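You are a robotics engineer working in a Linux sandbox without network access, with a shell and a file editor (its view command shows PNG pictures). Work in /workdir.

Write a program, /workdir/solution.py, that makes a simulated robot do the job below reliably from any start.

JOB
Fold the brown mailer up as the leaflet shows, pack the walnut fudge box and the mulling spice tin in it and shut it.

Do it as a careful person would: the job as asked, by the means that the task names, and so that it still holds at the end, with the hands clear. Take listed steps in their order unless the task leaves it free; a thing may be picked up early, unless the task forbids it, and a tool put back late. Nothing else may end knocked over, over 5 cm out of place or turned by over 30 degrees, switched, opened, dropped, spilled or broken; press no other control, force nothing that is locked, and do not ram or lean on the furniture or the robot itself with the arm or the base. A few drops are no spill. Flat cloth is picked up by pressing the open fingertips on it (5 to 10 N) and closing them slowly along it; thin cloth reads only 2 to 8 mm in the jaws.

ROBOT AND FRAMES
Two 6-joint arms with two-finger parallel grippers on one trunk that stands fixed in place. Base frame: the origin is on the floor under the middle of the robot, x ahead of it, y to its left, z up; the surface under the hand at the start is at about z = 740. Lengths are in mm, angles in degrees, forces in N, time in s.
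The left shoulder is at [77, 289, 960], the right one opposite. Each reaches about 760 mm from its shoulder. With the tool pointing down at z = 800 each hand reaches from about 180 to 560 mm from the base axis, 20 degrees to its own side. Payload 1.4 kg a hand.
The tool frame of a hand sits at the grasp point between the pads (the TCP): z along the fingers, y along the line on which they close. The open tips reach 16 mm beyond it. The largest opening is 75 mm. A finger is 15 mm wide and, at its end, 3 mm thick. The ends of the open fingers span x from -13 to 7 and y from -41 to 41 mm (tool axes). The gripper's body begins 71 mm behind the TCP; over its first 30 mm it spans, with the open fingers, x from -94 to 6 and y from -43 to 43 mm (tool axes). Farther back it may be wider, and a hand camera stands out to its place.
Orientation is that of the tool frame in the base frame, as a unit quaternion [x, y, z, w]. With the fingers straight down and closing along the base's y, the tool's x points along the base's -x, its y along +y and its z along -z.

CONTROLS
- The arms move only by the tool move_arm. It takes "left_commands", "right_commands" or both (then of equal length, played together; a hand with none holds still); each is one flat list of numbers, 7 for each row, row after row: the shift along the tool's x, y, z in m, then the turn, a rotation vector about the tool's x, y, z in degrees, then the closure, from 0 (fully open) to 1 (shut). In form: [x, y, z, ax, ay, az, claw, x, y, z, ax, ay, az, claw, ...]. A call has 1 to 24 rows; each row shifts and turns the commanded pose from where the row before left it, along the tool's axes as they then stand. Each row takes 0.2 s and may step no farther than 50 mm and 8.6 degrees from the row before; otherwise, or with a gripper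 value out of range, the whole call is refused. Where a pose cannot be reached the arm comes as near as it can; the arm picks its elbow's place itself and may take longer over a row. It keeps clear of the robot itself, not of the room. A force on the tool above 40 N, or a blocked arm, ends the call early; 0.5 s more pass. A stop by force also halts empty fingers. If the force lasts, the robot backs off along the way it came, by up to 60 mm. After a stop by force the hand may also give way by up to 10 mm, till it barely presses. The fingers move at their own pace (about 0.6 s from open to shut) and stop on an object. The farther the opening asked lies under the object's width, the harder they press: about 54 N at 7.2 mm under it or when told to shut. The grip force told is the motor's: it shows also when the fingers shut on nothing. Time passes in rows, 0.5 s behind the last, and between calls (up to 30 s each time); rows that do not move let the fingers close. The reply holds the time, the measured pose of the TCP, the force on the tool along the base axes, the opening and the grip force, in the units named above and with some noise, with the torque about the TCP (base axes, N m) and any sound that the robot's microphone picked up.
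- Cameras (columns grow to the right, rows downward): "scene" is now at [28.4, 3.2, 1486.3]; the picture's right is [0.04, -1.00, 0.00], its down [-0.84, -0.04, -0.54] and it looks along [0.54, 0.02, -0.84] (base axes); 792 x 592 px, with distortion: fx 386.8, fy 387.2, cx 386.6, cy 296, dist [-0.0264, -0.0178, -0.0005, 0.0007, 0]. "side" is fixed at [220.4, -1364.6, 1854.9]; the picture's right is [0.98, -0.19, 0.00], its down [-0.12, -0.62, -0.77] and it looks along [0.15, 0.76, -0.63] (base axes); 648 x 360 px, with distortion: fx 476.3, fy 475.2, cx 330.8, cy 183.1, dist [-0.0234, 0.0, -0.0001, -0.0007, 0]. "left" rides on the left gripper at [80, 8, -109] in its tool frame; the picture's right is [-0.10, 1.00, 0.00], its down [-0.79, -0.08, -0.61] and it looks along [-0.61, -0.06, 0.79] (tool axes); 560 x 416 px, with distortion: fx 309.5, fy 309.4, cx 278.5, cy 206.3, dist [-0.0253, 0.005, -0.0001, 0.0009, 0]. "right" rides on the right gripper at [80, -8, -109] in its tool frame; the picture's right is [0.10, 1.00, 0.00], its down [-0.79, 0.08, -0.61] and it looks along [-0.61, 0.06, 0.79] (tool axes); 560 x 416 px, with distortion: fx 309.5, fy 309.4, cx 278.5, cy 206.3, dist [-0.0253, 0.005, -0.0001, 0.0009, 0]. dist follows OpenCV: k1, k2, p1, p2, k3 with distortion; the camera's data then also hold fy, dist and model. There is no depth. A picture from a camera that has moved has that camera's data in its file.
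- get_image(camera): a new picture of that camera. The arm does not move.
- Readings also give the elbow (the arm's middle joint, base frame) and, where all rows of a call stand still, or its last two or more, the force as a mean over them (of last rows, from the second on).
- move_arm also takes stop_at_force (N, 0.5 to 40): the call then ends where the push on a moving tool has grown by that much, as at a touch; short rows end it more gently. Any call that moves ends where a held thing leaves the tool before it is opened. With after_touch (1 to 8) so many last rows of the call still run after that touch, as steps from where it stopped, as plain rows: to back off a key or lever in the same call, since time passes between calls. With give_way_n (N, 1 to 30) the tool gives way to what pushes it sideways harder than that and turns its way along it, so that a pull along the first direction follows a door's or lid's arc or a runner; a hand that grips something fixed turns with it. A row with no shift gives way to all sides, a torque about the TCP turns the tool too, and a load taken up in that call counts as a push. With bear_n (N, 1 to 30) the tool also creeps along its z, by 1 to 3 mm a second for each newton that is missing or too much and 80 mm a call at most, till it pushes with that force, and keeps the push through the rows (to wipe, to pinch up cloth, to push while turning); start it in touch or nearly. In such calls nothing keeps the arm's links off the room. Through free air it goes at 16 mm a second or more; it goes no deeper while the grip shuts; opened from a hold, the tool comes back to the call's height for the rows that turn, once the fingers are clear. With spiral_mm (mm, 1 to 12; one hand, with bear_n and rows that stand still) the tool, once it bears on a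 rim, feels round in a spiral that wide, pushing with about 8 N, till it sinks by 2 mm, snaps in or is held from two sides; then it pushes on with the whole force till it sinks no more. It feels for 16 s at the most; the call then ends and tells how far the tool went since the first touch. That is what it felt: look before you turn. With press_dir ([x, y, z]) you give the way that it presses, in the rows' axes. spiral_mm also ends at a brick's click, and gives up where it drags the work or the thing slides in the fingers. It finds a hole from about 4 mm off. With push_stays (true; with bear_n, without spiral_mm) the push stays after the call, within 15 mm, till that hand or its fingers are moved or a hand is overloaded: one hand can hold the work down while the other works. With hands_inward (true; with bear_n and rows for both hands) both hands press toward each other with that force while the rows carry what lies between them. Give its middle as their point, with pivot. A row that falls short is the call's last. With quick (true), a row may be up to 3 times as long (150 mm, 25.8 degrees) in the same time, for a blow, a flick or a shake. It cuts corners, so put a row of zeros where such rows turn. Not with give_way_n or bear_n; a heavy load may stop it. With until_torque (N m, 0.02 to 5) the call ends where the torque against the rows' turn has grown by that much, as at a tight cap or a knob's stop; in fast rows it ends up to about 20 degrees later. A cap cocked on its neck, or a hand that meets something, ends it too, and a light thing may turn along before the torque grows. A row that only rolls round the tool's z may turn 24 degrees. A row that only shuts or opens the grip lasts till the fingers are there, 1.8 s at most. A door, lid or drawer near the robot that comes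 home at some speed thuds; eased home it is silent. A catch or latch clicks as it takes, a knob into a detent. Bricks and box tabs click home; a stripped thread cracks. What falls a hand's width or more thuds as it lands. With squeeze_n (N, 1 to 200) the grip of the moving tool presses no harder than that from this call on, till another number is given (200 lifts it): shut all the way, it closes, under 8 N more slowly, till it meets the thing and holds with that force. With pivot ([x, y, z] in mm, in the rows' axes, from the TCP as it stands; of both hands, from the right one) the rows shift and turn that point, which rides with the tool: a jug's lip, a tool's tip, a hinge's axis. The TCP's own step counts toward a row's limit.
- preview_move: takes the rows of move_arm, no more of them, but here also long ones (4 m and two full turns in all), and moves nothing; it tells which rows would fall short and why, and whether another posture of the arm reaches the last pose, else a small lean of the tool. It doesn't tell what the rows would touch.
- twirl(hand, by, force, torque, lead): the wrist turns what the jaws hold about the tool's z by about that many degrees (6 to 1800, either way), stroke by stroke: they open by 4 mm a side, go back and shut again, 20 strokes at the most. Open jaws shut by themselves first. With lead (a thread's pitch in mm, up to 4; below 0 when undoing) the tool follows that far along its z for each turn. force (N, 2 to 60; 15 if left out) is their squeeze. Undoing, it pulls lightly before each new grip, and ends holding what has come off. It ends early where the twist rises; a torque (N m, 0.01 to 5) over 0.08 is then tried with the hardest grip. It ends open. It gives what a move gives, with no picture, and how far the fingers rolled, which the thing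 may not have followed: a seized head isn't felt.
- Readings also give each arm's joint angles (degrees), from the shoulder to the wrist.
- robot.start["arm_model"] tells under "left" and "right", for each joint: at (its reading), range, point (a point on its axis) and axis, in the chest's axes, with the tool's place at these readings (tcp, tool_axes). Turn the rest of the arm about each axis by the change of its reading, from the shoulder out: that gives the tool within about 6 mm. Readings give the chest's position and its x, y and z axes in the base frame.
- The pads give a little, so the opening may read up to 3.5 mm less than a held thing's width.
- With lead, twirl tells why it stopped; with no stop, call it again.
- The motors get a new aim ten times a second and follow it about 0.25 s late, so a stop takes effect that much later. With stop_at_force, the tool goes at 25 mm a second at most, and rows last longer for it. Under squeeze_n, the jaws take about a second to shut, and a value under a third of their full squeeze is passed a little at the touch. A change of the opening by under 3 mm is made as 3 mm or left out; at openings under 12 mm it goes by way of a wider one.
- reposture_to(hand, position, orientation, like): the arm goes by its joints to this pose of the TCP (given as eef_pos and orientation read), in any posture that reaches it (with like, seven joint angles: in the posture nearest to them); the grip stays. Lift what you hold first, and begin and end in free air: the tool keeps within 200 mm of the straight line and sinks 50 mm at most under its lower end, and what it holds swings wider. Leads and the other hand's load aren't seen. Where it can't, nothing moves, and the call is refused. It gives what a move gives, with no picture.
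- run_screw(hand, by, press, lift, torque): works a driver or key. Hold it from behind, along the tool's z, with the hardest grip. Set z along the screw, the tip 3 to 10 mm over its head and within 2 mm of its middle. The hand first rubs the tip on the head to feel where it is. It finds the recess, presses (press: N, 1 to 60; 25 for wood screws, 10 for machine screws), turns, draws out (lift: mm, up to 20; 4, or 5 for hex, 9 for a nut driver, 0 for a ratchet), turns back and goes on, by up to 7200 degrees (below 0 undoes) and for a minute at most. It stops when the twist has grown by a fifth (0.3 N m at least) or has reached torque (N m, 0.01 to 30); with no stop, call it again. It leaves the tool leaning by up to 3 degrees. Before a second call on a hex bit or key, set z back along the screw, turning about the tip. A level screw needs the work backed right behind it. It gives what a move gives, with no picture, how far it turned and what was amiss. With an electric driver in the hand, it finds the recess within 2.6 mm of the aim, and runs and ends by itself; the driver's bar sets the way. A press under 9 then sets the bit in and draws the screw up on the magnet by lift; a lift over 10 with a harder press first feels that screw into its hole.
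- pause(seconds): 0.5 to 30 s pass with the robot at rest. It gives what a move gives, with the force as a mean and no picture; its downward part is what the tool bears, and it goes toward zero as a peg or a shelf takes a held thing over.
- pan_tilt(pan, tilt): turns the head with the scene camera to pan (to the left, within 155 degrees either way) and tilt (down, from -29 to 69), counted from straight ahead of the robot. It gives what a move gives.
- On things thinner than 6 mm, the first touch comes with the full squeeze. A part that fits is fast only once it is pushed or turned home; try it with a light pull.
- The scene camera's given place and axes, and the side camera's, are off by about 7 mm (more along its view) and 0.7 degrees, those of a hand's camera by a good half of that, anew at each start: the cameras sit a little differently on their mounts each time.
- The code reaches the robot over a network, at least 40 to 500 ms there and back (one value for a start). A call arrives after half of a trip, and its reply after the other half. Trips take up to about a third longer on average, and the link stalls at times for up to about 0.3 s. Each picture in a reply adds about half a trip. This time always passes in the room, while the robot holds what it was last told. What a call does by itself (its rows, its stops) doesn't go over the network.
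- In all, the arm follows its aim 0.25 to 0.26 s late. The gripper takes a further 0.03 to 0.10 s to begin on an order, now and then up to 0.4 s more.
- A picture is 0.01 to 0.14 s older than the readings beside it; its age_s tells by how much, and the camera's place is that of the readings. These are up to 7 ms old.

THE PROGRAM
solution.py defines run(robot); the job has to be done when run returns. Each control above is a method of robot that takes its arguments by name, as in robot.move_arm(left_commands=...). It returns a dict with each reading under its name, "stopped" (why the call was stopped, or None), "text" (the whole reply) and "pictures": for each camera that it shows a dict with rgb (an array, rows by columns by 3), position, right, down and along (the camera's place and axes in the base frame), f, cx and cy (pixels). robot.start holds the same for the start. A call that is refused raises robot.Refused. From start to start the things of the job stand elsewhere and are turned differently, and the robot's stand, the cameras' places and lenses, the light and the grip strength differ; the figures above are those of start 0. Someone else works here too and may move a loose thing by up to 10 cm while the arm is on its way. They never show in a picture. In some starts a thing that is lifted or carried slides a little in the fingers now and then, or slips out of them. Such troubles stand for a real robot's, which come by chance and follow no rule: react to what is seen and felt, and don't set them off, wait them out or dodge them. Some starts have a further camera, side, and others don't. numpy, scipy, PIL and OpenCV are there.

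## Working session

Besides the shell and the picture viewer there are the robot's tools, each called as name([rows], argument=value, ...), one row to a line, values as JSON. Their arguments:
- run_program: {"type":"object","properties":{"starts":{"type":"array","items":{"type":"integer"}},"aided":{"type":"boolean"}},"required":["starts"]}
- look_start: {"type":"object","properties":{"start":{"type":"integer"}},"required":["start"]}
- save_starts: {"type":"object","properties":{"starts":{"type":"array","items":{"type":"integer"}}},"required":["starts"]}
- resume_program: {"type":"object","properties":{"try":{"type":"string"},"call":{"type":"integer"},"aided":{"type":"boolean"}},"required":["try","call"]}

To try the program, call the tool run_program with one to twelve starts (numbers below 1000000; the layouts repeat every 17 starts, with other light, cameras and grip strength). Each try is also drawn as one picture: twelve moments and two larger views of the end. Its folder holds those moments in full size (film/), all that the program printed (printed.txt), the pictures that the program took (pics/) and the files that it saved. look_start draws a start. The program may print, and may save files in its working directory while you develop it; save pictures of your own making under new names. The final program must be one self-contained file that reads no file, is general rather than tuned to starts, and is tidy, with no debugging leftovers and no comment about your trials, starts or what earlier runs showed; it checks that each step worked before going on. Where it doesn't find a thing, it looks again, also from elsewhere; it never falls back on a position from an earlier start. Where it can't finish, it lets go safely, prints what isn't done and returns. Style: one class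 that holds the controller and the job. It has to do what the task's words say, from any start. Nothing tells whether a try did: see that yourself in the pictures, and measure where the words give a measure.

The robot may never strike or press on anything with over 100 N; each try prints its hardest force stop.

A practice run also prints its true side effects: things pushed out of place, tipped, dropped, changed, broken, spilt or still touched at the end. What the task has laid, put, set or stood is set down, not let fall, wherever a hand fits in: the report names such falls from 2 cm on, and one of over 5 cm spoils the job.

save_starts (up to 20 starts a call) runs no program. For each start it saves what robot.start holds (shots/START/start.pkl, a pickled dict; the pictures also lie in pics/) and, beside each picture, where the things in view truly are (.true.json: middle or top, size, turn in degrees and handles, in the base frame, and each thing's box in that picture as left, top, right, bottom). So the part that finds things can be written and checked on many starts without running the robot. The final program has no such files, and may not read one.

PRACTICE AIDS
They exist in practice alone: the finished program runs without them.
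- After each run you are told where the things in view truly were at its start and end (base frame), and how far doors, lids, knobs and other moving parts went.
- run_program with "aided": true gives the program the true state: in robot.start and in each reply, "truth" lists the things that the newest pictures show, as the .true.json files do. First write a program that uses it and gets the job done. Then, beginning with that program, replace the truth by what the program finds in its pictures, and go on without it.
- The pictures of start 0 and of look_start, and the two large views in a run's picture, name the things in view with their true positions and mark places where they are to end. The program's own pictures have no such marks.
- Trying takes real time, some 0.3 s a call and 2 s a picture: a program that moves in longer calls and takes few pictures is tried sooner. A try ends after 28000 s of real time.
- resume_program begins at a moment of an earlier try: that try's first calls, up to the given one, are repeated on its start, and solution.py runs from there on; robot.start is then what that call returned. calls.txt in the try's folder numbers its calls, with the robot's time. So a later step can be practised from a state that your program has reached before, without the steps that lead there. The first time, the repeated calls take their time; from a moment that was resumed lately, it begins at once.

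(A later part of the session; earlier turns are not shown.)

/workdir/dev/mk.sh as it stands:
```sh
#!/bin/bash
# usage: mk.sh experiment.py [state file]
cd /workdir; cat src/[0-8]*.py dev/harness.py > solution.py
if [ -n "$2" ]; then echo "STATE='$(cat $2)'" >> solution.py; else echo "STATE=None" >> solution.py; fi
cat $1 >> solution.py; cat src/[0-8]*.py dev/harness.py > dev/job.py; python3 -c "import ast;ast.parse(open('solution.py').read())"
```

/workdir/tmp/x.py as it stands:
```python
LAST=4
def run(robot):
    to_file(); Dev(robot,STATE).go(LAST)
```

```bash
cd /workdir; cat src/5_fold.py src/4_things.py src/8_job.py
```

```text
    # ---------------------------------------------------------------- folding

    def pinch(self, hand, end, roll, width, pin=47, ask=None, lift=-.5, force=22.5, lean=30, v=118):
        """The waypoint with one fingertip pressed down inside a wall's crease, and the other beyond that wall.

        The end is 1 for the back wall and -1 for the front wall; the hand rolls about the pressed tip."""
        tip = np.array([5, -end * (width / 2 + 1.2), 16])
        goal = self.spot(hand, [pin * end, v, CARD + lift], ry(-end * roll) @ rx(-lean) @ rz(-90) @ DOWN, tip)
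        lever = goal[:3, :3] @ (tip * [1, hand, 0]) * (1 if roll > -2 else .55)
        return Key(goal, width if ask is None else ask, wrench([0, 0, force], lever))

    def lift_wall(self, end):
        """Pinch a wall's edge off the table, take a deeper hold of it hand by hand, and roll it half way up.

        First the outer fingers draw the blank a little way by that edge, which tells just where it is."""
        def keys(hands, *stages):
            return {hand: [self.pinch(hand, end, *numbers, v=118 if end > 0 else 84, **options)
                           for *numbers, options in stages] for hand in hands}

        def held(width):
            return all(self.reply[NAME[hand] + '_grasp_force'] > 3.5 and self.opening(hand) > width for hand in NAME)

        free, edge = dict(force=0), 118 if end > 0 else 121.5
        self.approach(keys(NAME, *((-4, OPEN, edge - 65, dict(free, lift=lift)) for lift in (70, 10))))
        for _ in range(6):
            self.move(keys(NAME, *((-4, OPEN, edge - back, dict(free, lift=3)) for back in [65] * 6 + [82] * 3)), 5, bear_n=2)
            left, right = (place(inverse(self.box) @ self.where(hand), [5, end * hand * OPEN / 2, 16]) for hand in NAME)
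            self.box = self.box @ pose([(left[0] + right[0]) / 2 - end * (edge + .5), 0, 0],
                                       rz(np.degrees((right[0] - left[0]) / (left[1] - right[1]))))
            self.dbg('edge'); self.dbg_note(self.dbg_off(self.box))
            pin = edge - OPEN - 1
            closing = [(-4 + k / 3, ask + 2, pin + k / 2, dict(ask=ask)) for k, ask in enumerate((73, 72, 69, 66))]
            self.move(keys(NAME, (-4, OPEN, pin, dict(free, lift=1)), (-4, OPEN, pin, dict(force=14))), 4)
            self.move(keys(NAME, *closing, (8, 67, pin + 4, dict(ask=62.5)), (16, 66, pin + 5, dict(ask=59, force=22)),
                           (24, 65, pin + 6, dict(ask=55.5, force=20))), 7, squeeze_n=8)
            self.dbg('up')
            for hand in NAME:
                if held(50):
                    self.move(keys([hand], (24, 68, 50, dict(ask=70, force=6)), (20, 68, 51, dict(force=3)),
                                   (11, 66, 52, dict(force=8)), *[(11, 60, 53, dict(ask=53, force=17))] * 4), 6, squeeze_n=12)
                    self.dbg('deeper')
            if held(50):
                self.move(keys(NAME, (38 if end > 0 else 33, 57, 54, dict(ask=49, force=16, lean=38))), 7, squeeze_n=16)
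                self.dbg('top')
                if held(46):
                    return
            self.move(keys(NAME, (16, 62, 52, dict(ask=55, force=10)), (14, OPEN, 50, dict(free, lift=0)),
                           (10, OPEN, 52, dict(free, lift=7)), (-4, OPEN, edge - 65, dict(free, lift=8))), 9, squeeze_n=8)
        raise Stuck('a wall does not come off the table')

    def raise_wall(self, wall):
        """Bend the back or front wall well past upright by its ears, so that it stays standing when let go."""
        end = 1 if wall == 'back' else -1

        def key(hand, roll, width, **options):
            return self.pinch(hand, end, roll, width, **{**dict(pin=52, lean=45, force=14), **options})

        def regrip(hand):
            loose = self.key[hand]._replace(width=OPEN, force=(0, 0, 6))
            self.move({hand: [loose, loose, key(hand, 20, 70, force=0, lift=3), key(hand, 5, 66, force=0, lift=2),
                              key(hand, 2, 62), key(hand, 1, 50), *[key(hand, 0, 42)] * 3]}, 9, squeeze_n=20)
            self.dbg('regrip')

        def release(hands):
            self.move({hand: [key(hand, min(roll, 44), 30), key(hand, min(roll, 42), 50), key(hand, 38, 66, force=0, lift=0),
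                              key(hand, 38, 66, force=0, lift=7, pin=pin)] for hand in hands}, 2.5 if LEFT in hands else 6)
            self.dbg('loose')
            self.move({hand: key(hand, 38, 66, force=0, lift=20, v=190, pin=pin) for hand in hands}, 20)

        if self.folds[wall, 0] < 15:
            self.lift_wall(end)
        else:
            self.approach({hand: [key(hand, 20, OPEN, force=0, lift=lift, v=215) for lift in (80, 15)] for hand in NAME})
            self.move({hand: key(hand, 20, OPEN, force=0, lift=6) for hand in NAME}, 15)
        for _ in range(3):
            for hand in NAME:
                regrip(hand)
            if max(map(self.opening, NAME)) < 50:
                break
            self.move({hand: key(hand, 34, self.opening(hand), ask=42) for hand in NAME}, 7)
            self.dbg('stroke')
        else:
            raise Stuck('the fingers do not get under the ears')
        most, width, pin = (50, 11, 50) if end > 0 else (45, 8, 42)
        roll = next((roll for roll in range(most, 38, -2)
                     if all(self.reaches(hand, [key(hand, roll, width).pose], 5) for hand in NAME)), 38)
        self.move({hand: [key(hand, 8, 28), key(hand, roll, width, lift=-1.5)] for hand in NAME}, 7)
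        self.dbg(f'over {roll}')
        if max(map(self.opening, NAME)) > 25:
            raise Stuck('the jaws have jammed on an ear')
        if end > 0:
            self.robot.pause(seconds=9)
            release(NAME)
        else:
            release([RIGHT])
            self.crease_front(RIGHT)
            release([LEFT])

    def crease_front(self, hand):
        """Press the bent front wall down as far as its ears allow, so that it stays all but upright."""
        def key(angle, gap=0., force=0.):
            point = np.array([-59, 35, CARD / 2]) + ry(angle) @ [-54, 0, 0]
            touch = self.against(hand, 'front', dict(front=angle), point, rx(-20) @ rz(-90) @ DOWN,
                                 ry(angle) @ [0, 0, -1], gap)
            return touch._replace(force=self.box[:3, :3] @ [-min(force, 8), 0, force])

        self.travel({hand: [Key(raised(self.key[hand].pose, 50), 0), raised(key(110, 5).pose, 50)]})
        self.move({hand: [key(110, 5), key(120, 1), key(130, 0, 3), key(137, 0, 8), key(143, 0, 19)]}, 8)
        self.dbg('press')
        self.robot.pause(seconds=9)
        self.dbg('dwelt')
        pressed = self.where(hand)
        self.move({hand: [Key(pressed, force=(0, 0, 4)), pressed @ pose([0, 0, -15])]}, 4)
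        self.dbg('eased')
        self.move({hand: pressed @ pose([0, 0, -95])}, 20)
        self.dbg('off')

    def wall_stands(self, wall):
        angles = [65, *range(0, 91, 10)] if wall == 'back' else [81, *range(0, 60, 10), *range(60, 100, 3)]
        self.survey([{(wall, 0): angle} for angle in angles])
        if wall == 'back':
            return self.folds[wall, 0] > 50
        self.folds[wall, 0] += 5 * (self.folds[wall, 0] > 30)
        return self.folds[wall, 0] > 76
    # ---------------------------------------------------------------- the things to pack

    def grip_for(self, hand, places, flip):
        """The tool's pose in a thing's frame that leaves the arm most room at all the thing's places."""
        grips = []
        for lean in 0, -12, -24:
            axes = rz(flip) @ ry(lean) @ DOWN
            grip = pose([0, 0, 7 + abs(lean) / 8] - axes @ (TIP + [-2, 0, 0]), axes)
            room = min(self.motors_for(hand, raised(at @ grip, lift))[1] for at in places for lift in (0, 85))
            grips.append((min(room, 15) - abs(lean) / 10, grip))
        return max(grips, key=lambda entry: entry[0])

    def pick(self, grips):
        """Take each hand's thing off the table, after a last look at it from that hand."""
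        def above(hand, height, back=0):
            return raised(self.things[hand] @ grips[hand] @ pose([back, 0, 0]), height)

        self.travel({hand: [Key(above(hand, 75, 20), OPEN), above(hand, 45, 20), above(hand, 45, 20)] for hand in grips})
        for hand in grips:
            at, clear = self.spot_thing(self.look(hand), THINGS[hand], self.things[hand], 45)
            self.dbg_thing(hand, at, clear)
            if clear > .35 and apart(at, self.things[hand]) < 45:
                self.things[hand] = at
            elif hand not in self.doubted:
                self.doubted.add(hand)
                raise Stuck(f'the {THINGS[hand].name} is not where it was')
            self.doubted.discard(hand)
        self.move({hand: [above(hand, 22)] * 2 for hand in grips}, 15)
        self.settle(grips)
        self.move({hand: above(hand, 0) for hand in grips}, 8)
        self.hold(grips, 4, 35, squeeze_n=10)
        self.held = {hand: above(hand, 0) for hand in grips}
        self.move({hand: above(hand, 18) for hand in grips}, 9)
        self.check_held()

    def holds(self, hand):
        return abs(self.opening(hand) - THINGS[hand].width + 1) < 5

    def check_held(self):
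        for hand in self.held:
            if not self.holds(hand):
                raise Stuck(f'the {THINGS[hand].name} is not in the jaws')

    def set_down(self, goals):
        """Lower the held things to the given poses of the tools, and let go of them."""
        self.move({hand: [raised(goal, 6), goal] for hand, goal in goals.items()}, 6)
        self.hold(goals, 3, OPEN)
        self.held = {}
        self.move({hand: raised(goal, 70) for hand, goal in goals.items()}, 25)

    def in_the_way(self):
        """The hands whose things lie where the hands have to work."""
        hands = []
        for hand, thing in THINGS.items():
            self.find_thing(hand)
            corners = place(self.things[hand], grid([-.5, .5], [-.5, .5], [0]) * [thing.length, thing.width, 0])
            hands += [hand] * int((corners[:, 1] * hand).min() < 315)
        return hands

    def clear_way(self):
        """Set the things that lie in the way farther aside."""
        blank = place(self.box, silhouette(np.array([0, 0, 1000.]), {}, 20)[1])
        grips, goals = {}, {}
        for hand in self.in_the_way():
            aside = max(385, (blank[np.abs(blank[:, 0] - 360) < 85, 1] * hand).max() + 55)
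            choices = [(*self.grip_for(hand, [self.things[hand], at], flip), at)
                       for at in (on_table(360, aside * hand, yaw) for yaw in (0, 180)) for flip in (0, 180)]
            _, grips[hand], goal = max(choices, key=lambda choice: choice[0])
            goals[hand] = goal @ grips[hand]
        if grips:
            self.pick(grips)
            self.travel({hand: raised(goal, 18) for hand, goal in goals.items()})
            self.held = goals
            self.check_held()
            self.set_down(goals)

    def lies_square(self):
        self.survey()
        offset = twist_of(inverse(self.bench) @ self.box)
        return np.abs(offset[:2]).max() < 15 and abs(offset[5]) < 4

    def slide(self):
        """Slide and turn the blank square before the robot, between two fingertips in opposite notches of its outline."""
        if self.lies_square():
            return
        offset = twist_of(inverse(self.box) @ self.bench)
        way = [self.box @ twist(offset * share / max(1, abs(offset[5]) / 25)) for share in np.linspace(0, 1, 5)]
        goal = way[-1]

        def tool(hand, diagonal, swing, box, gap=0., lift=0.):
            axes = ry(-8) @ rz(-swing * hand) @ DOWN
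            point = [hand * diagonal * (63 + gap), hand * (152 + gap), lift]
            return pose(place(box, point) - axes @ TIP, axes)

        def room(hand, diagonal, swing):
            tools = [tool(hand, diagonal, swing, box, 12, lift) for box in way[::4] for lift in (0, 55)]
            return min(min(self.motors_for(hand, at)[1], (place(at, HULL)[:, 0].min() - 165) / 2) for at in tools)

        swings = {diagonal: {hand: max((0, 30, 60, 80), key=lambda swing: min(room(hand, diagonal, swing), 12))
                             for hand in NAME} for diagonal in (1, -1)}
        diagonal = max(swings, key=lambda side: min(room(hand, side, swings[side][hand]) for hand in NAME))

        def keys(*stages):
            return {hand: [Key(tool(hand, diagonal, swings[diagonal][hand], *stage), 0) for stage in stages] for hand in NAME}

        self.approach(keys((way[0], 12, 55), (way[0], 12, 8)))
        self.move(keys(*[(way[0], 12, 2)] * 6, *((box, -3, 2) for box in way)), 7, bear_n=2)
        self.dbg('slid')
        self.move(keys((goal, 10, 5), (goal, 12, 55)), 10)
        self.box = goal

    # ---------------------------------------------------------------- the job

    def withdraw(self):
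        """Put down what the hands carry, let go of the card, and draw the hands clear."""
        def draw_back(hand):
            self.rebase(hand)
            start = self.key[hand].pose
            if start[2, 3] < TABLE + 210:
                self.hold([hand], 3, min(OPEN, self.opening(hand) + 20))
                self.move({hand: raised(start @ pose([0, 0, -45]), 10)}, 12)
                self.move({hand: raised(self.key[hand].pose, 50)}, 20)

        def put_back(hand, goal):
            start = self.key[hand].pose
            self.travel({hand: [raised(start, max(0, TABLE + 110 - start[2, 3])), raised(goal, 40)]})
            self.set_down({hand: goal})

        moves = [partial(put_back, hand, goal) for hand, goal in self.held.items() if self.holds(hand)]
        for move in moves + [partial(draw_back, hand) for hand in NAME] + [partial(self.park, [hand]) for hand in NAME]:
            with suppress(Stuck):
                move()
        self.held = {}

    def steps(self):
        """The job's steps, each with what does it and what tells that it is done."""
        def step(name, action, check, *arguments):
            return name, partial(action, *arguments), partial(check, *arguments)

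        return [
            *(step(f'measure the {NAME[hand]} arm', self.calibrate, self.calibrated, hand) for hand in NAME),
            step('clear the way', self.clear_way, lambda: not self.in_the_way()),
            step('lay the blank square', self.slide, self.lies_square),
            *(step(f'raise the {wall} wall', self.raise_wall, self.wall_stands, wall) for wall in ('back', 'front')),
            *(step(f'fold the {NAME[hand]} ears in', self.fold_ears, self.ears_in, hand) for hand in NAME),
            *(step(f'lock the {NAME[hand]} side wall', self.fold_side, self.side_locked, hand) for hand in (RIGHT, LEFT)),
            step('press the side walls home', self.seat_tops, lambda: self.side_locked(LEFT)),
            *(step(f'pack the {THINGS[hand].name}', self.pack, self.packed, hand) for hand in NAME),
            *(step(f'fold the {NAME[hand]} wing', self.fold_flaps, self.flaps_in, hand) for hand in NAME),
            step('shut the lid', self.shut, self.is_shut)]

    def attempt(self, name, action, check):
        """Do a step, and do it again till it is seen to be done."""
        for _ in range(TRIES):
            try:
                action()
                self.park()
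            except Stuck as reason:
                print(f'{name}: {reason}')
                self.withdraw()
            if check():
                return
        raise Stuck(f'it did not work in {TRIES} tries')

    def run(self):
        steps = self.steps()
        try:
            self.park()
            self.find_blank()
            while steps:
                self.attempt(*steps[0])
                steps.pop(0)
            print('The mailer is folded, packed and shut.')
        except Stuck as reason:
            self.withdraw()
            print(f"Stopped, because {reason}. Not done: {', '.join(step[0] for step in steps)}.")
```

```bash
cd /workdir; cat src/6_sides.py src/7_lid.py
```

```text
    def clamp_key(self, hand, width=0., back=0., force=0.):
        """The waypoint with the front wall between the jaws."""
        lean, height = (52, 42) if all(map(self.locked, NAME)) else (35, 22)
        tilt = ry(min(self.folds['front', 0] + 1, 89) - 90)
        point = [-59, 45, CARD / 2] + tilt @ [0, 0, height + back]
        return Key(self.spot(hand, point, tilt @ rx(-lean) @ rz(-90) @ DOWN), width, (0, 0, force))

    def steady(self, hand):
        """Take the front wall in the jaws, slide the mailer by it to where both arms work best, and hold it down."""
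        self.approach({hand: [self.clamp_key(hand, 34, 110), self.clamp_key(hand, 34, 55)]})
        self.move({hand: self.clamp_key(hand, 34)}, 15)
        self.settle([hand])
        self.move({hand: [self.clamp_key(hand, 20, .3), self.clamp_key(hand, 10)]}, squeeze_n=30)
        self.hold([hand], 2, 0)
        if apart(self.box, self.home) > 14:
            start, self.box = self.clamp_key(hand).pose, self.home
            self.move({hand: [raised(start, 2), raised(self.clamp_key(hand).pose, 2)]}, 12)
            self.settle([hand])
        self.move({hand: self.clamp_key(hand, force=10)})
        box, _, share = self.fit_mailer(self.look(), self.box, (4, 2.5, 2))
        self.dbg_note(f'steady w={self.opening(hand)} share {share:.2f} shift {twist_of(inverse(self.box) @ box)[[0, 1, 5]]} {self.dbg_off(box)}')
        if share > .35:
            self.box = box

    def let_go(self, hand):
        self.move({hand: self.key[hand].pose})
        self.hold([hand], 2, 35)
        clear = raised(self.key[hand].pose, 70)
        self.move({hand: [clear, pose([0, 130 * hand, 30]) @ clear]}, 25)

    def ear_key(self, hand, wall, angle, gap=0., push=0.):
        """The waypoint with the shut fingers against an ear's outside, low down and near its end."""
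        end, folds = (1 if wall == 'back' else -1), {wall: self.folds[wall, 0], wall + ' ear': angle}
        frame = panel_frames({(wall, 0): folds[wall], (wall + ' ear', LEFT): angle})[wall + ' ear', LEFT]
        low, high = place(frame, [(end * 59, 134, 0), (end * 119, 134, 0)])
        point = low + (high - low) * max(.2, (20 - low[2]) / (high - low)[2])
        swing = np.interp(angle, [0, 140], [15, 35] if end > 0 else [12, 15])
        axes = rz(swing) @ rx(-52) @ rz(30 - swing if end > 0 else np.interp(angle, [0, 90], [-15, 5])) @ DOWN
        return self.against(hand, wall + ' ear', folds, point, axes, -frame[:3, 2], gap, push * (1 + angle / 75))

    def fold_ear(self, hand, wall):
        """Sweep an ear round well past square, so that it stays in."""
        start = self.ear_key(hand, wall, 0, 10)
        outside = start._replace(pose=self.box @ pose([0, 45 * hand, 25]) @ inverse(self.box) @ start.pose)
        self.travel({hand: [outside._replace(pose=raised(outside.pose, 60)), outside]})
        self.move({hand: [start] + [self.ear_key(hand, wall, angle, push=1) for angle in range(10, 151, 10)]}, 11)
        self.dbg('ear', [hand])
        self.robot.pause(seconds=2)
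        loose = [self.ear_key(hand, wall, angle, (150 - angle) / 10) for angle in range(135, 59, -15)]
        self.move({hand: loose + [self.box @ pose([0, 50 * hand, 45]) @ inverse(self.box) @ loose[-1].pose]}, 18)
        self.dbg('loose', [hand])

    def fold_ears(self, hand):
        self.steady(-hand)
        for wall in 'back', 'front':
            if self.folds[wall + ' ear', hand] < 70:
                self.fold_ear(hand, wall)
        self.park([hand])
        self.let_go(-hand)

    def ears_in(self, side):
        ears = [(wall + ' ear', side) for wall in ('back', 'front')]
        self.survey(*([{ear: angle} for angle in (88, 0, 25, 50)] for ear in ears))
        return all(self.folds[ear] > 70 for ear in ears)

    def under_key(self, hand, angle, radius, gap=0., push=0.):
        """The waypoint with the shut fingers against the outside of the side panels, standing straight at the angle."""
        point = np.array([-10, 98.2, CARD / 2]) + rx(angle) @ [0, radius, 0]
        return self.against(hand, 'inner', dict(outer=angle), point, ry(-15) @ rx(-48) @ DOWN, rx(angle) @ [0, 0, -1],
                            gap, push)

    def fork_key(self, hand, u, v, z, lean, pitch, width, force=(0, 0, 0)):
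        """The waypoint with the inner fingertip at a point, and the other finger outside the side wall."""
        goal = self.spot(hand, [u, v, z], rx(-lean) @ ry(-pitch) @ DOWN, [3, -width / 2, 16])
        return Key(goal, width, self.box[:3, :3] @ (np.array(force) * [1, hand, 1]))

    def raise_side(self, hand):
        """Tip the mailer to get the fingers under a side's panels, and stand those upright."""
        axes, held = ry(-15) @ rx(-48) @ DOWN, self.key[-hand]
        edge = self.box @ pose([0, -227 * hand, 0])
        tilt = edge @ pose([0, 0, 1], rx(4.5 * hand)) @ inverse(edge)
        self.travel({hand: [Key(self.spot(hand, [-10, 250, 80], axes), 0), self.spot(hand, [-10, 245, 20], axes)]})
        self.move({-hand: [held.pose, tilt @ held.pose], hand: self.spot(hand, [-10, 240, 11], axes)}, 5)
        self.settle([hand])
        self.dbg('tilt')
        self.move({hand: self.spot(hand, [-10, 210, 9], axes)}, 10)
        self.move({-hand: [held.pose, held]}, 5)
        self.dbg('under')
        stages = (20, 108), (35, 108), (50, 104), (65, 95), (80, 88), (88, 85)
        self.move({hand: [self.under_key(hand, angle, radius, push=1.5) for angle, radius in stages]}, 12)
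        self.dbg('side', [hand])

    def bend_side(self, hand):
        """Bend the inner wall over with one finger, while the other keeps the outer wall upright.

        A side that has been bent before and has sprung open is caught between the open fingers instead."""
        stages = [(0, 58, 84, 45, 32, 59), (0, 55, 71, 38, 35, 57), (0, 56, 60, 32, 35, 53)]
        if self.folds['top', hand] + self.folds['inner', hand] < 50:
            self.raise_side(hand)
            stages = [(-5, 88, 97, 48, 20, 25), (0, 68.5, 98, 48, 28, 47), *stages]
        else:
            self.travel({hand: [self.fork_key(hand, 0, 175, z, 55, 25, OPEN) for z in (160, 95)]})
            self.move({hand: [self.fork_key(hand, 0, v, z, 55, 25, OPEN) for v, z in ((140, 73), (107, 73), (90, 92))]}, 10)
            stages = [(0, 63, 95, 50, 28, 72), *stages]
        self.move({hand: [self.fork_key(hand, *stage) for stage in stages]}, 7, squeeze_n=200)
        self.dbg('bent', [hand])

    def lock_side(self, hand):
        """Roll the inner wall down, squeeze its tabs to their slots, and press them home with the gripper's body.

        The finger rises as it pushes, so that the tabs ride over the floor instead of jamming on it."""
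        def straddle(z, width, force=0):
            return Key(self.spot(hand, [25, 94.5, z], ry(-48) @ DOWN), width, (0, 0, force))

        self.heard = ''
        self.move({hand: [self.fork_key(hand, 5, 58, 48, 25, 38, 46), self.fork_key(hand, 15, 63, 28, 9, 44, 39)]}, 6)
        for rise in 3, 6, 9:
            self.move({hand: [self.fork_key(hand, 17, 65, 24, 6, 45, 37), self.fork_key(hand, 20, 70, 18, 2, 46, 32)]},
                      6, squeeze_n=200)
            self.dbg('low', [hand])
            self.move({hand: [self.fork_key(hand, 21, 73, 20 + rise, 2, 46, 29), self.fork_key(hand, 22, 80, 23 + rise, 3, 47, 22),
                              straddle(27 + rise, 14)]}, 3)
            self.dbg('risen', [hand])
            self.hold([hand], 5, 0)
            self.dbg('shut', [hand])
            if self.opening(hand) < 13:
                self.hold([hand], 2, 0, squeeze_n=7)
                for z, force in (18, 6), (15.5, 11), (14, 15), (12, 18):
                    self.move({hand: straddle(z, 0, force)}, 2)
                    self.dbg('pressed', [hand])
                    if self.felt(hand)[2] > (20 if 'click' in self.heard else 28):
                        break
                self.move({hand: straddle(17, 16)}, 3, squeeze_n=200)
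            if 'click' in self.heard:
                self.move({hand: [straddle(20, 40), straddle(24, 44)]}, 4)
                self.move({hand: straddle(100, 44)}, 20)
                self.dbg('off', [hand])
                return
        raise Stuck('the tabs do not click home')

    def seat_tops(self):
        """Press the tops of the locked side walls flat."""
        def keys(*stages):
            return {hand: [Key(self.spot(hand, [-15, 92.5, z], rx(-15) @ ry(-28) @ DOWN), 0, (0, 0, force))
                           for z, force in stages] for hand in NAME}

        self.approach(keys((130, 0), (80, 0)))
        self.move(keys((73, 0)))
        self.settle(NAME)
        self.move(keys((68, 0), (65, 14)), 3)
        self.dbg('seated')
        self.move(keys((70, 0), (120, 0)), 12)

    def ear_clamp(self, hand, wall, width=0., back=0., force=0.):
        """The waypoint with a back ear between the jaws, with the back wall at the given angle."""
        axes = ry(48 - min(wall, 90)) @ DOWN
        point = np.array([59, 95, CARD / 2]) + ry(-wall) @ [20, 0, 34] - axes[:, 2] * back
        return Key(self.spot(hand, point, axes, TIP + [2, 0, 0]), width, (0, 0, force))

    def prop_back(self, hand):
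        """Take a back ear in the jaws, and hold the back wall upright by it."""
        wall = self.folds['back', 0]
        self.travel({hand: [self.ear_clamp(hand, wall, 35, 90), self.ear_clamp(hand, wall, 35, 50)]})
        self.move({hand: self.ear_clamp(hand, wall, 35)}, 15)
        self.settle([hand])
        self.hold([hand], 3, 0)
        self.dbg('clamped', [hand])
        self.move({hand: [self.ear_clamp(hand, angle, force=force)
                          for angle, force in zip(np.linspace(wall, 95, 5)[1:], (4, 7, 9, 10))]}, 3)
        self.dbg('propped', [hand])
        self.move({hand: self.ear_clamp(hand, 85, force=3)}, 2)
        self.dbg('eased', [hand])

    def unprop(self, hand):
        self.move({hand: self.ear_clamp(hand, 90)})
        self.hold([hand], 2, 30)
        self.move({hand: raised(self.key[hand].pose, 80)}, 20)

    def fold_side(self, hand):
        """Stand a side wall up and lock it; till one is locked, the other hand has to keep the back wall upright."""
        self.steady(-hand)
        self.bend_side(hand)
        if not self.locked(-hand):
            self.let_go(-hand)
            self.prop_back(-hand)
            self.lock_side(hand)
            self.unprop(-hand)
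        else:
            self.lock_side(hand)
            self.let_go(-hand)

    def locked(self, side):
        return self.folds['outer', side] > 80

    def side_locked(self, side):
        loose = {key: self.folds[key] for key in (('front', 0), ('back', 0))}
        self.survey([{**side_folds(side, 90, 90, 90), ('front', 0): 89, ('back', 0): 89}]
                    + [{**side_folds(side, *angles), **loose} for angles in SPRUNG])
        return self.locked(side)

    # ---------------------------------------------------------------- packing and shutting

    def top_key(self, hand, lift=0., down=0., forward=0.):
        """The waypoint with one fingertip on a side wall's top, and the other just outside that wall."""
        return self.fork_key(hand, -10, 94.5, 66 + lift, 36, 8, 9, (-forward, 0, down))

    def hold_top(self, hand):
        self.approach({hand: [pose([0, 60 * hand, 0]) @ self.top_key(hand, 60).pose, self.top_key(hand, 12)]})
        self.settle([hand])
        self.move({hand: [self.top_key(hand, 1), self.top_key(hand, -.5, 22)]}, 4)
        self.dbg('top', [hand])

    def leave_top(self, hand):
        self.move({hand: self.top_key(hand, 4)}, 5)
        self.move({hand: pose([0, 70 * hand, 0]) @ self.top_key(hand, 50).pose}, 25)

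    @staticmethod
    def shelf(hand):
        """The height at which a hand's thing lies in the mailer: the left one on the floor, the right one on top of it."""
        return CARD + (THINGS[LEFT].height if hand == RIGHT else 0)

    def pack(self, hand):
        """Set the hand's thing down in the middle of the mailer.

        Its front edge comes down first, because the wrist has to lean away from the upright lid."""
        self.find_thing(hand)
        half, height = THINGS[hand].width / 2, self.shelf(hand)
        tilted = self.box @ pose([12 - half, 0, height], ry(-15)) @ pose([half, 0, 0])
        _, grip, goal = max(((*self.grip_for(hand, [self.things[hand], at], flip), at) for at, flip in
                             ((tilted @ pose([0, 0, 0], rz(flip - 90 * hand)), flip) for flip in (0, 180))),
                            key=lambda entry: entry[0])
        self.pick({hand: grip})

        def key(back, aside, lift):
            return self.box @ pose([-back, aside * hand, lift]) @ inverse(self.box) @ goal @ grip

        self.approach({hand: [raised(self.key[hand].pose, 15), key(35, 230, 45 - height)]})
        self.check_held()
        self.travel({hand: [key(33, 175, 88 - height), key(25, 0, 85 - height)]})
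        self.check_held()
        self.move({hand: [key(9, 0, 35), key(2, 0, 10)]}, 12)
        self.settle([hand])
        self.move({hand: key(0, 0, -1)}, 4)
        self.dbg('set', [hand])
        self.hold([hand], 3, THINGS[hand].width + 7)
        self.held = {}
        self.move({hand: [key(5, 0, 20), key(20, 0, 80 - height), key(35, 150, 110 - height)]}, 18)

    def packed(self, hand):
        self.survey()
        picture = self.look()
        at, inside = self.spot_thing(picture, THINGS[hand], raised(self.box, self.shelf(hand)), 45)
        self.dbg_thing(hand, at, inside)
        at, outside = self.spot_thing(picture, THINGS[hand], on_table(410, 370 * hand), 260)
        self.dbg_note(f'outside {outside:.2f} {at[:2, 3]}')
        return inside > .4 and (outside < .62 or np.abs(place(inverse(self.box), at[:3, 3])[:2]).max() < 100)

    def wing_key(self, hand, angle, gap=0., push=0.):
        """The waypoint with the shut fingers against a wing's outside, near its end."""
        folds = dict(back=90, wing=angle)
        frame = panel_frames({('back', 0): 90, ('wing', LEFT): angle})['wing', LEFT]
        swing = np.interp(angle, [0, 160], [0, 45])
        axes = rz(swing) @ rx(-60) @ rz(-5) @ DOWN
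        return self.against(hand, 'wing', folds, place(frame, [172, 130, 0]), axes, -frame[:3, 2], gap,
                            push * (1 + angle / 75))

    def fold_wing(self, hand):
        """Sweep a wing round almost to the lid, so that it stays square to it."""
        start = self.wing_key(hand, -10, 10)
        outside = start._replace(pose=self.box @ pose([0, 40 * hand, 10]) @ inverse(self.box) @ start.pose)
        self.travel({hand: [outside._replace(pose=pose([-70, 40 * hand, 0]) @ outside.pose), outside]})
        self.move({hand: [start] + [self.wing_key(hand, angle, push=1.7) for angle in range(10, 161, 10)]}, 11)
        self.dbg('wing', [hand])
        self.robot.pause(seconds=5)
        self.dbg('dwelt', [hand])
        loose = [self.wing_key(hand, angle, (160 - angle) / 10) for angle in range(145, 69, -15)]
        self.move({hand: loose + [self.box @ pose([0, 60 * hand, 20]) @ inverse(self.box) @ loose[-1].pose]}, 15)
        self.dbg('loose', [hand])

    def fold_flaps(self, hand):
        """Fold the wing on the hand's side, and before it the tuck flap if that is still straight."""
        self.steady(-hand)
        if self.folds['tuck', 0] < 30 and hand == LEFT:
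            self.crease_tuck(hand)
        if self.folds['wing', hand] < 75:
            self.fold_wing(hand)
        self.park([hand])
        self.let_go(-hand)

    def flaps_in(self, side):
        self.survey([{('wing', side): angle} for angle in (95, -10, 20, 45, 65)],
                    [{('tuck', 0): angle} for angle in (50, 0, 20, 35, 65)])
        return self.folds['wing', side] > 75 and self.folds['tuck', 0] > 30

    def tuck_clamp(self, hand, tuck, width, back=0., push=0.):
        """The waypoint with the tuck flap's edge between the jaws; past the wrist's range, the outer finger alone bends it on."""
        frame = panel_frames({('back', 0): 90, ('tuck', 0): tuck})['tuck', 0]
        axes = ry(-min(tuck, 66)) @ rx(-55) @ rz(-90) @ DOWN
        point = place(frame, [277, 45, 0 if push else (CARD - width) / 2]) - axes[:, 2] * back
        return Key(self.spot(hand, point, axes, [5, width / 2, 16]), width, self.box[:3, :3] @ frame[:3, 2] * -push)

    def crease_tuck(self, hand):
        """Bend the tuck flap well past square, while the lid still stands."""
        most = self.dbg_most
        self.travel({hand: [self.tuck_clamp(hand, 0, 40, 110), self.tuck_clamp(hand, 0, 40, 65)]})
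        self.move({hand: self.tuck_clamp(hand, 0, 40)}, 12)
        self.settle([hand])
        self.move({hand: [self.tuck_clamp(hand, 2, 16), *(self.tuck_clamp(hand, tuck, 5) for tuck in range(6, 67, 12))]}, 9)
        self.dbg('bent', [hand])
        self.move({hand: [self.tuck_clamp(hand, tuck, 8 + (tuck - 66) / 3, push=tuck / 25)
                          for tuck in np.linspace(72, most, 6)]}, 4)
        self.dbg('pushed', [hand])
        self.show(hand)
        self.settle([hand])
        self.robot.pause(seconds=5)
        self.dbg('dwelt', [hand])
        self.trim[hand] = np.zeros(6)
        self.move({hand: [self.tuck_clamp(hand, 95, 36, push=2), self.tuck_clamp(hand, 75, 40, push=.5),
                          self.tuck_clamp(hand, 62, 44)]}, 7)
        self.move({hand: self.tuck_clamp(hand, 62, 44, 70)}, 18)
        self.dbg('free', [hand])

    def ridge_key(self, hand, lid, tuck, tilt, push=0., press=0., radius=37, gap=0., slack=OPEN):
        """The waypoint with the front finger on the tuck flap, and the rear one on the lid or short of it by the slack."""
        frames = panel_frames({('back', 0): 90, ('lid', 0): lid, ('tuck', 0): tuck})
        front, inward = place(frames['tuck', 0], [236 + radius, -30, -gap]), frames['lid', 0][:3, 2]
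        span = (place(frames['lid', 0], [200, 0, 0]) - front) @ inward / (ry(-tilt)[:, 0] @ inward)
        width = min(abs(span) + (-1 if press else slack), OPEN)
        axes = ry(-tilt) @ rx(-np.interp(lid, [0, 45], [35, 27])) @ rz(-90) @ DOWN
        goal = self.spot(hand, front, axes, [5, -width / 2, 16])
        return Key(goal, width, self.box[:3, :3] @ (-push * frames['tuck', 0][:3, 2] - press * inward))

    def lid_key(self, hand, lid, radius, tilt, force=0., gap=0.):
        """The waypoint with the rear one of the open fingers on the lid."""
        rear = place(panel_frames({('back', 0): 90, ('lid', 0): lid})['lid', 0], [122 + radius, -25, -gap])
        goal = self.spot(hand, rear, ry(-tilt) @ rx(-27) @ rz(-90) @ DOWN, [5, 25, 16])
        return Key(goal, 50, (0, 0, force))

    def tuck_in(self, hand):
        """Swing the lid down, bend the tuck flap toward it, and steer the flap in behind the front wall."""
        def keys(*stages, pull, **options):
            hold = holding._replace(force=self.box[:3, :3] @ [-pull, 0, 22])
            way = [self.ridge_key(hand, max(lid, ajar - tuck / 12), tuck, *rest, **options) for lid, tuck, *rest in stages]
            return {hand: way, -hand: hold}

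        def follow():
            self.box = pose((place(self.where(-hand), TIP) - anchor) * [1, 0, 0]) @ box

        holding, box, anchor = self.key[-hand], self.box, place(self.where(-hand), TIP)
        ajar = min(self.folds['lid', 0], 55)
        start = self.ridge_key(hand, ajar, 55, 14, gap=12)
        self.travel({hand: [start._replace(pose=raised(start.pose, 35))]})
        self.move({hand: start}, 11, squeeze_n=200)
        self.move(keys((0, 62, 12, 1), (10, 72, 8, 3), (22, 80, 8, 4), pull=1), 11)
        self.dbg('22/80')
        self.move(keys((34, 92, 12, 5), (42, 103, 16, 6), pull=4), 9)
        self.dbg('42/103')
        follow()
        self.move(keys((48, 114, 18, 7), pull=6, slack=8), 5)
        self.settle([hand])
        self.dbg('48/114')
        follow()
        self.move(keys((56, 114, 18, 6, 1), (63, 114, 20, 5, 2), (68, 112, 22, 5, 3, 35), pull=4), 4)
        self.dbg('68/112')
        follow()
        self.move(keys((73, 108, 19, 5, 5, 26), (77, 102, 15, 3, 6, 18), pull=1), 3)
        self.dbg('77/102')
        follow()

    def shut(self):
        self.hold_top(RIGHT)
        self.tuck_in(LEFT)
        self.move({LEFT: [self.lid_key(LEFT, 79, 73, 6, 6), self.lid_key(LEFT, 83, 88, 2, 6)]}, 5)
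        self.dbg('83')
        self.move({LEFT: [self.lid_key(LEFT, 86, 100, 0, 7), self.lid_key(LEFT, 90, 102, 0, 12, -1)]}, 5)
        self.dbg('shut')
        self.leave_top(RIGHT)
        self.robot.pause(seconds=8)
        self.move({LEFT: [self.lid_key(LEFT, 90, 102, 0, 0, gap) for gap in (2, 12)]}, 4)
        self.dbg('off', [LEFT])
        self.move({LEFT: self.lid_key(LEFT, 90, 102, 0, 0, 70)}, 20)

    def is_shut(self):
        """Seen from the head, a half open lid hides within the mailer's outline; so look from the side too."""
        lids = [{('lid', 0): 90, ('tuck', 0): 90}] + [{('lid', 0): lid, ('tuck', 0): 50} for lid in range(0, 61, 10)]
        lids += [{('lid', 0): lid, ('tuck', 0): 105} for lid in (70, 78)]
        self.survey(lids)
        box = self.box
        self.survey(lids, views=(self.peek(hand, place(box, [0, 0, 80])) for hand in NAME))
        self.box = box
        return self.folds['lid', 0] > 85
```

```bash
cd /workdir; cat dev/harness.py | head -150; cat dev/full.py; cat dev/go.sh; cat dev/lg.py
```

```text
# ======================================================================== DEV
import pickle, base64, time, zlib
np.set_printoptions(precision=1, suppress=True, linewidth=170)
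say=print
def to_file():
    f=open('log.txt','w'); globals()['print']=lambda *a,**k: say(*a,**k,file=f,flush=True)
class Spy:
    def __init__(s, robot, n=0):
        s.t=0; s.r=robot; s.start=robot.start; s.n=n; s.truth={}; s.seen=[]; s.Refused=robot.Refused; s.note(robot.start)
    def note(s,r):
        for t in r.get('truth') or []: s.truth[t['name'].replace('brown mailer ','')]=t
        s.seen=[t['name'].replace('brown mailer ','') for t in r.get('truth') or []]; s.t=r.get('time_s',getattr(s,'t',0))
    def __getattr__(s,name):
        def call(**kw):
            r=getattr(s.r,name)(**kw); s.n+=1; s.note(r)
            odd=[l for l in r['text'].split('\n') if l and not any(l.startswith(x) for x in ('time_s','left_','right_','chest','head','left joints','right joints'))]
            odd=[re.sub(r'\(the readings.*|; the commanded.*|the force on the tool passed its limit','',l) for l in odd if not l.startswith('stops so far')]
            if odd and name!='get_image': print('  [%d]'%s.n,' | '.join(odd)[:200])
            return r
        return call
class Dev(MailerJob):
    def __init__(s, robot, state=None):
        s.pics=[]
        if state is None: MailerJob.__init__(s, Spy(robot))
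        else:
            d=pickle.loads(zlib.decompress(base64.b64decode(state))); s.robot=Spy(robot,d.pop('_n')); s.robot.truth={**d.pop('_truth'),**s.robot.truth}; s.things={}; s.heard=''; s.folds={}; s.__dict__.update(d); s.key={h:Key(*k) for h,k in s.key.items()}; s.reply=robot.start
    def mark(s,name):
        s.hold([LEFT],1)
        d={k:v for k,v in s.__dict__.items() if k not in('robot','reply','pics') and not k.startswith('dbg')}; d['key']={h:tuple(k) for h,k in s.key.items()}; d['_n']=s.robot.n; d['_truth']=s.robot.truth
        open(f'state_{name}.txt','w').write(base64.b64encode(zlib.compress(pickle.dumps(d))).decode()); print(f'== {name}: call {s.robot.n} t={s.robot.t} cpu={time.process_time():.0f}')
    def look(s,hand=None):
        p=MailerJob.look(s,hand); s.pics.append({**{k:v for k,v in p.items() if k not in('light','tint','red','brown','pale')},'n':s.robot.n,'hand':hand,'box':s.box,'truth':dict(s.robot.truth),'seen':s.robot.seen,'tools':{h:(s.where(h),s.opening(h)) for h in NAME},'q':{h:s.motors(h) for h in NAME}}); return p
    def dump(s): pickle.dump(s.pics,open('pics.pkl','wb'))
    def show(s,h,tag=''):
        W=inverse(s.box)@s.where(h); K=inverse(s.box)@s.key[h].pose
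        print(f'{s.robot.n} {tag} {NAME[h][0]} tip',place(W,TIP),'err',place(W,TIP)-place(K,TIP),'rot',turn_of(W[:3,:3]@K[:3,:3].T),'F',s.felt(h),'w',s.opening(h),'g',s.reply[NAME[h]+'_grasp_force'])
    def angles(s,tag=''):
        ab=lambda n:''.join(w[0] for w in n.split()) if ' ' in n else n
        m=s.robot.truth.get('brown mailer'); last=s.__dict__.setdefault('dbg_last',{}); out=[]
        b=np.array([*m['centre'][:2],m['yaw']+90,m['tilt']])
        if 'box' not in last or np.abs(b-last['box']).max()>=2: last['box']=b; out.append('box'+str(b.round().astype(int).tolist()))
        for n,t in sorted(s.robot.truth.items()):
            if 'now' in t and n in s.robot.seen and abs(t['now']-last.get(n,0))>=2: last[n]=t['now']; out.append(f"{ab(n)}={t['now']:.0f}")
        print(s.robot.n,tag,' '.join(out),end=' ')
    def true_box(s):
        if type(s.robot.r).__name__=='Fake' and s.box is not None: return s.box
        m=s.robot.truth['brown mailer']; return pose([m['centre'][0],m['centre'][1],TABLE],rz(m['yaw']+90))
    def true_things(s):
        for h,t in THINGS.items():
            m=s.robot.truth[t.name]; s.things[h]=pose([*m['centre'][:2],TABLE],rz(m['yaw']))
    def items(s,tag=''): print(tag,[(s.robot.truth[t.name]['centre'],s.robot.truth[t.name]['yaw'],s.robot.truth[t.name]['tilt']) for t in THINGS.values()])
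    def dbg(s,tag,hands=(LEFT,RIGHT)):
        if s.has_truth(): s.angles(tag)
        else: print(s.robot.n,tag,end='')
        B=inverse(getattr(s,'world',np.eye(4))@s.true_box() if s.has_truth() else s.box)
        print('|',' '.join(f"{NAME[h][0]}"+'/'.join(str([round(x) if i<2 else round(x,1) for i,x in enumerate(place(B@s.where(h),[5,k*(s.opening(h)/2+1.2),16]).tolist())]) for k in ((1,-1) if s.opening(h)>8 else (0,)))+f" F{s.felt(h).round().astype(int).tolist()} w{s.opening(h):.0f} g{s.reply[NAME[h]+'_grasp_force']:.0f}" for h in hands).replace(', ',','))
    def dbg_note(s,t): print('  ',t)
    def has_truth(s): return 'brown mailer' in s.robot.truth
    def dbg_off(s,box):
        if not s.has_truth(): return ''
        T=s.true_box()
        if not hasattr(s,'world'): s.world=pose((box[:3,3]-T[:3,3]))
        return 'off'+str(twist_of(inverse(s.world@T)@box)[[0,1,5]])
    def dbg_survey(s,p,fitted,share):
        f=' '.join(f"{''.join(w[0] for w in k[0].split()) if ' ' in k[0] else k[0]}{' LR'[k[1]].strip()}={v:.0f}" for k,v in s.folds.items() if abs(v)>=1 and k[0] not in('top','inner'))
        new=[w for w in f.split() if w not in getattr(s,'dbg_f','').split()]; s.dbg_f=f
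        if s.has_truth(): s.angles('true')
        print(f'survey {share:.2f} {s.dbg_off(s.box)}',*new)
    def dbg_thing(s,h,at,clear):
        t=s.robot.truth.get(THINGS[h].name); e=''
        if t and hasattr(s,'world'): e=twist_of(inverse(s.world@on_table(*t['centre'][:2],t['yaw']))@at)[[0,1,5]]; e[2]=(e[2]+90)%180-90; e=f"off{e} z{t['centre'][2]} tilt{t['tilt']}"
        print(f'   thing {NAME[h]} {at[:2,3]} clear {clear:.2f} {e}')
    def attempt(s,name,action,check):
        print('##',name); t=s.robot.t; s.tries=0
        def act():
            s.tries+=1
            if s.tries>s.most: raise SystemExit
            action()
        MailerJob.attempt(s,name,act,check); s.done+=1; s.log.append(f"{s.done}:{s.tries}"); s.mark(str(s.done))
    def go(s,last=99,most=3):
        s.most=most; s.dbg_most=getattr(s,'tuck_most',None) or (112,122,132)[int(s.model[LEFT]['at'][0]*10)%3]
        try:
            if not hasattr(s,'done'): s.done=0; s.log=[]; s.park(); s.find_blank(); print('blank',s.box[:2,3],twist_of(s.scene_fix),s.dbg_off(s.box))
            for step in s.steps()[s.done:last]: s.attempt(*step)
        except Stuck as e: print('STUCK',e)
        except SystemExit: print('GAVE UP')
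        except Exception: import traceback; say(traceback.format_exc()[-600:])
        s.dump(); print('LOG',' '.join(s.log),'t',s.robot.t); say('LOG',' '.join(x for x in s.log if not x.endswith(':1')),'done',s.done,'t',s.robot.t)
def run(robot):
    to_file(); Dev(robot,STATE).go()
#!/bin/bash
# go.sh RUNsSTART STATE LAST : build for a resume, and tell the call number
d=$(ls -d /workdir/runs/${1/s/_start}); (echo "LAST=$3"; cat /workdir/dev/s4.py; [ -n "$4" ] && echo "$4") > /workdir/tmp/x.py
/workdir/dev/mk.sh tmp/x.py $d/state_$2.txt; echo $(basename $d) $(grep -h "^== $2:" $d/log.txt $d/printed.txt 2>/dev/null)
"""lg.py RUN_START from-step to-step : print a part of the log"""
import sys,glob,re,os
d=glob.glob(f'/workdir/runs/{sys.argv[1].replace("s","_start")}')[0]; f=d+'/log.txt'
L=[l for l in open(f if os.path.exists(f) else d+'/printed.txt').read().split('\n') if not re.fullmatch(r'\s*\[\d+\] stops so far.*N',l)]
a,b=int(sys.argv[2]),int(sys.argv[3]); step=None; pat=sys.argv[4] if len(sys.argv)>4 else ''
ends=[int(m[1]) for l in L if (m:=re.match(r'== (\d+):',l))]; step=ends[0] if ends else a
for l in L:
    if a<=step<=b and re.search(pat,l): print(re.sub(r'\.0\b','',re.sub(r' \(bw~[^)]*\)| l[iw][wt]=1\b| r[iw][wt]=1\b| [lr]lw=-\d+|stops so far.*?N','',l)).replace(', ',',')[:230])
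    if m:=re.match(r'== (\d+):',l): step=int(m[1])+1
```

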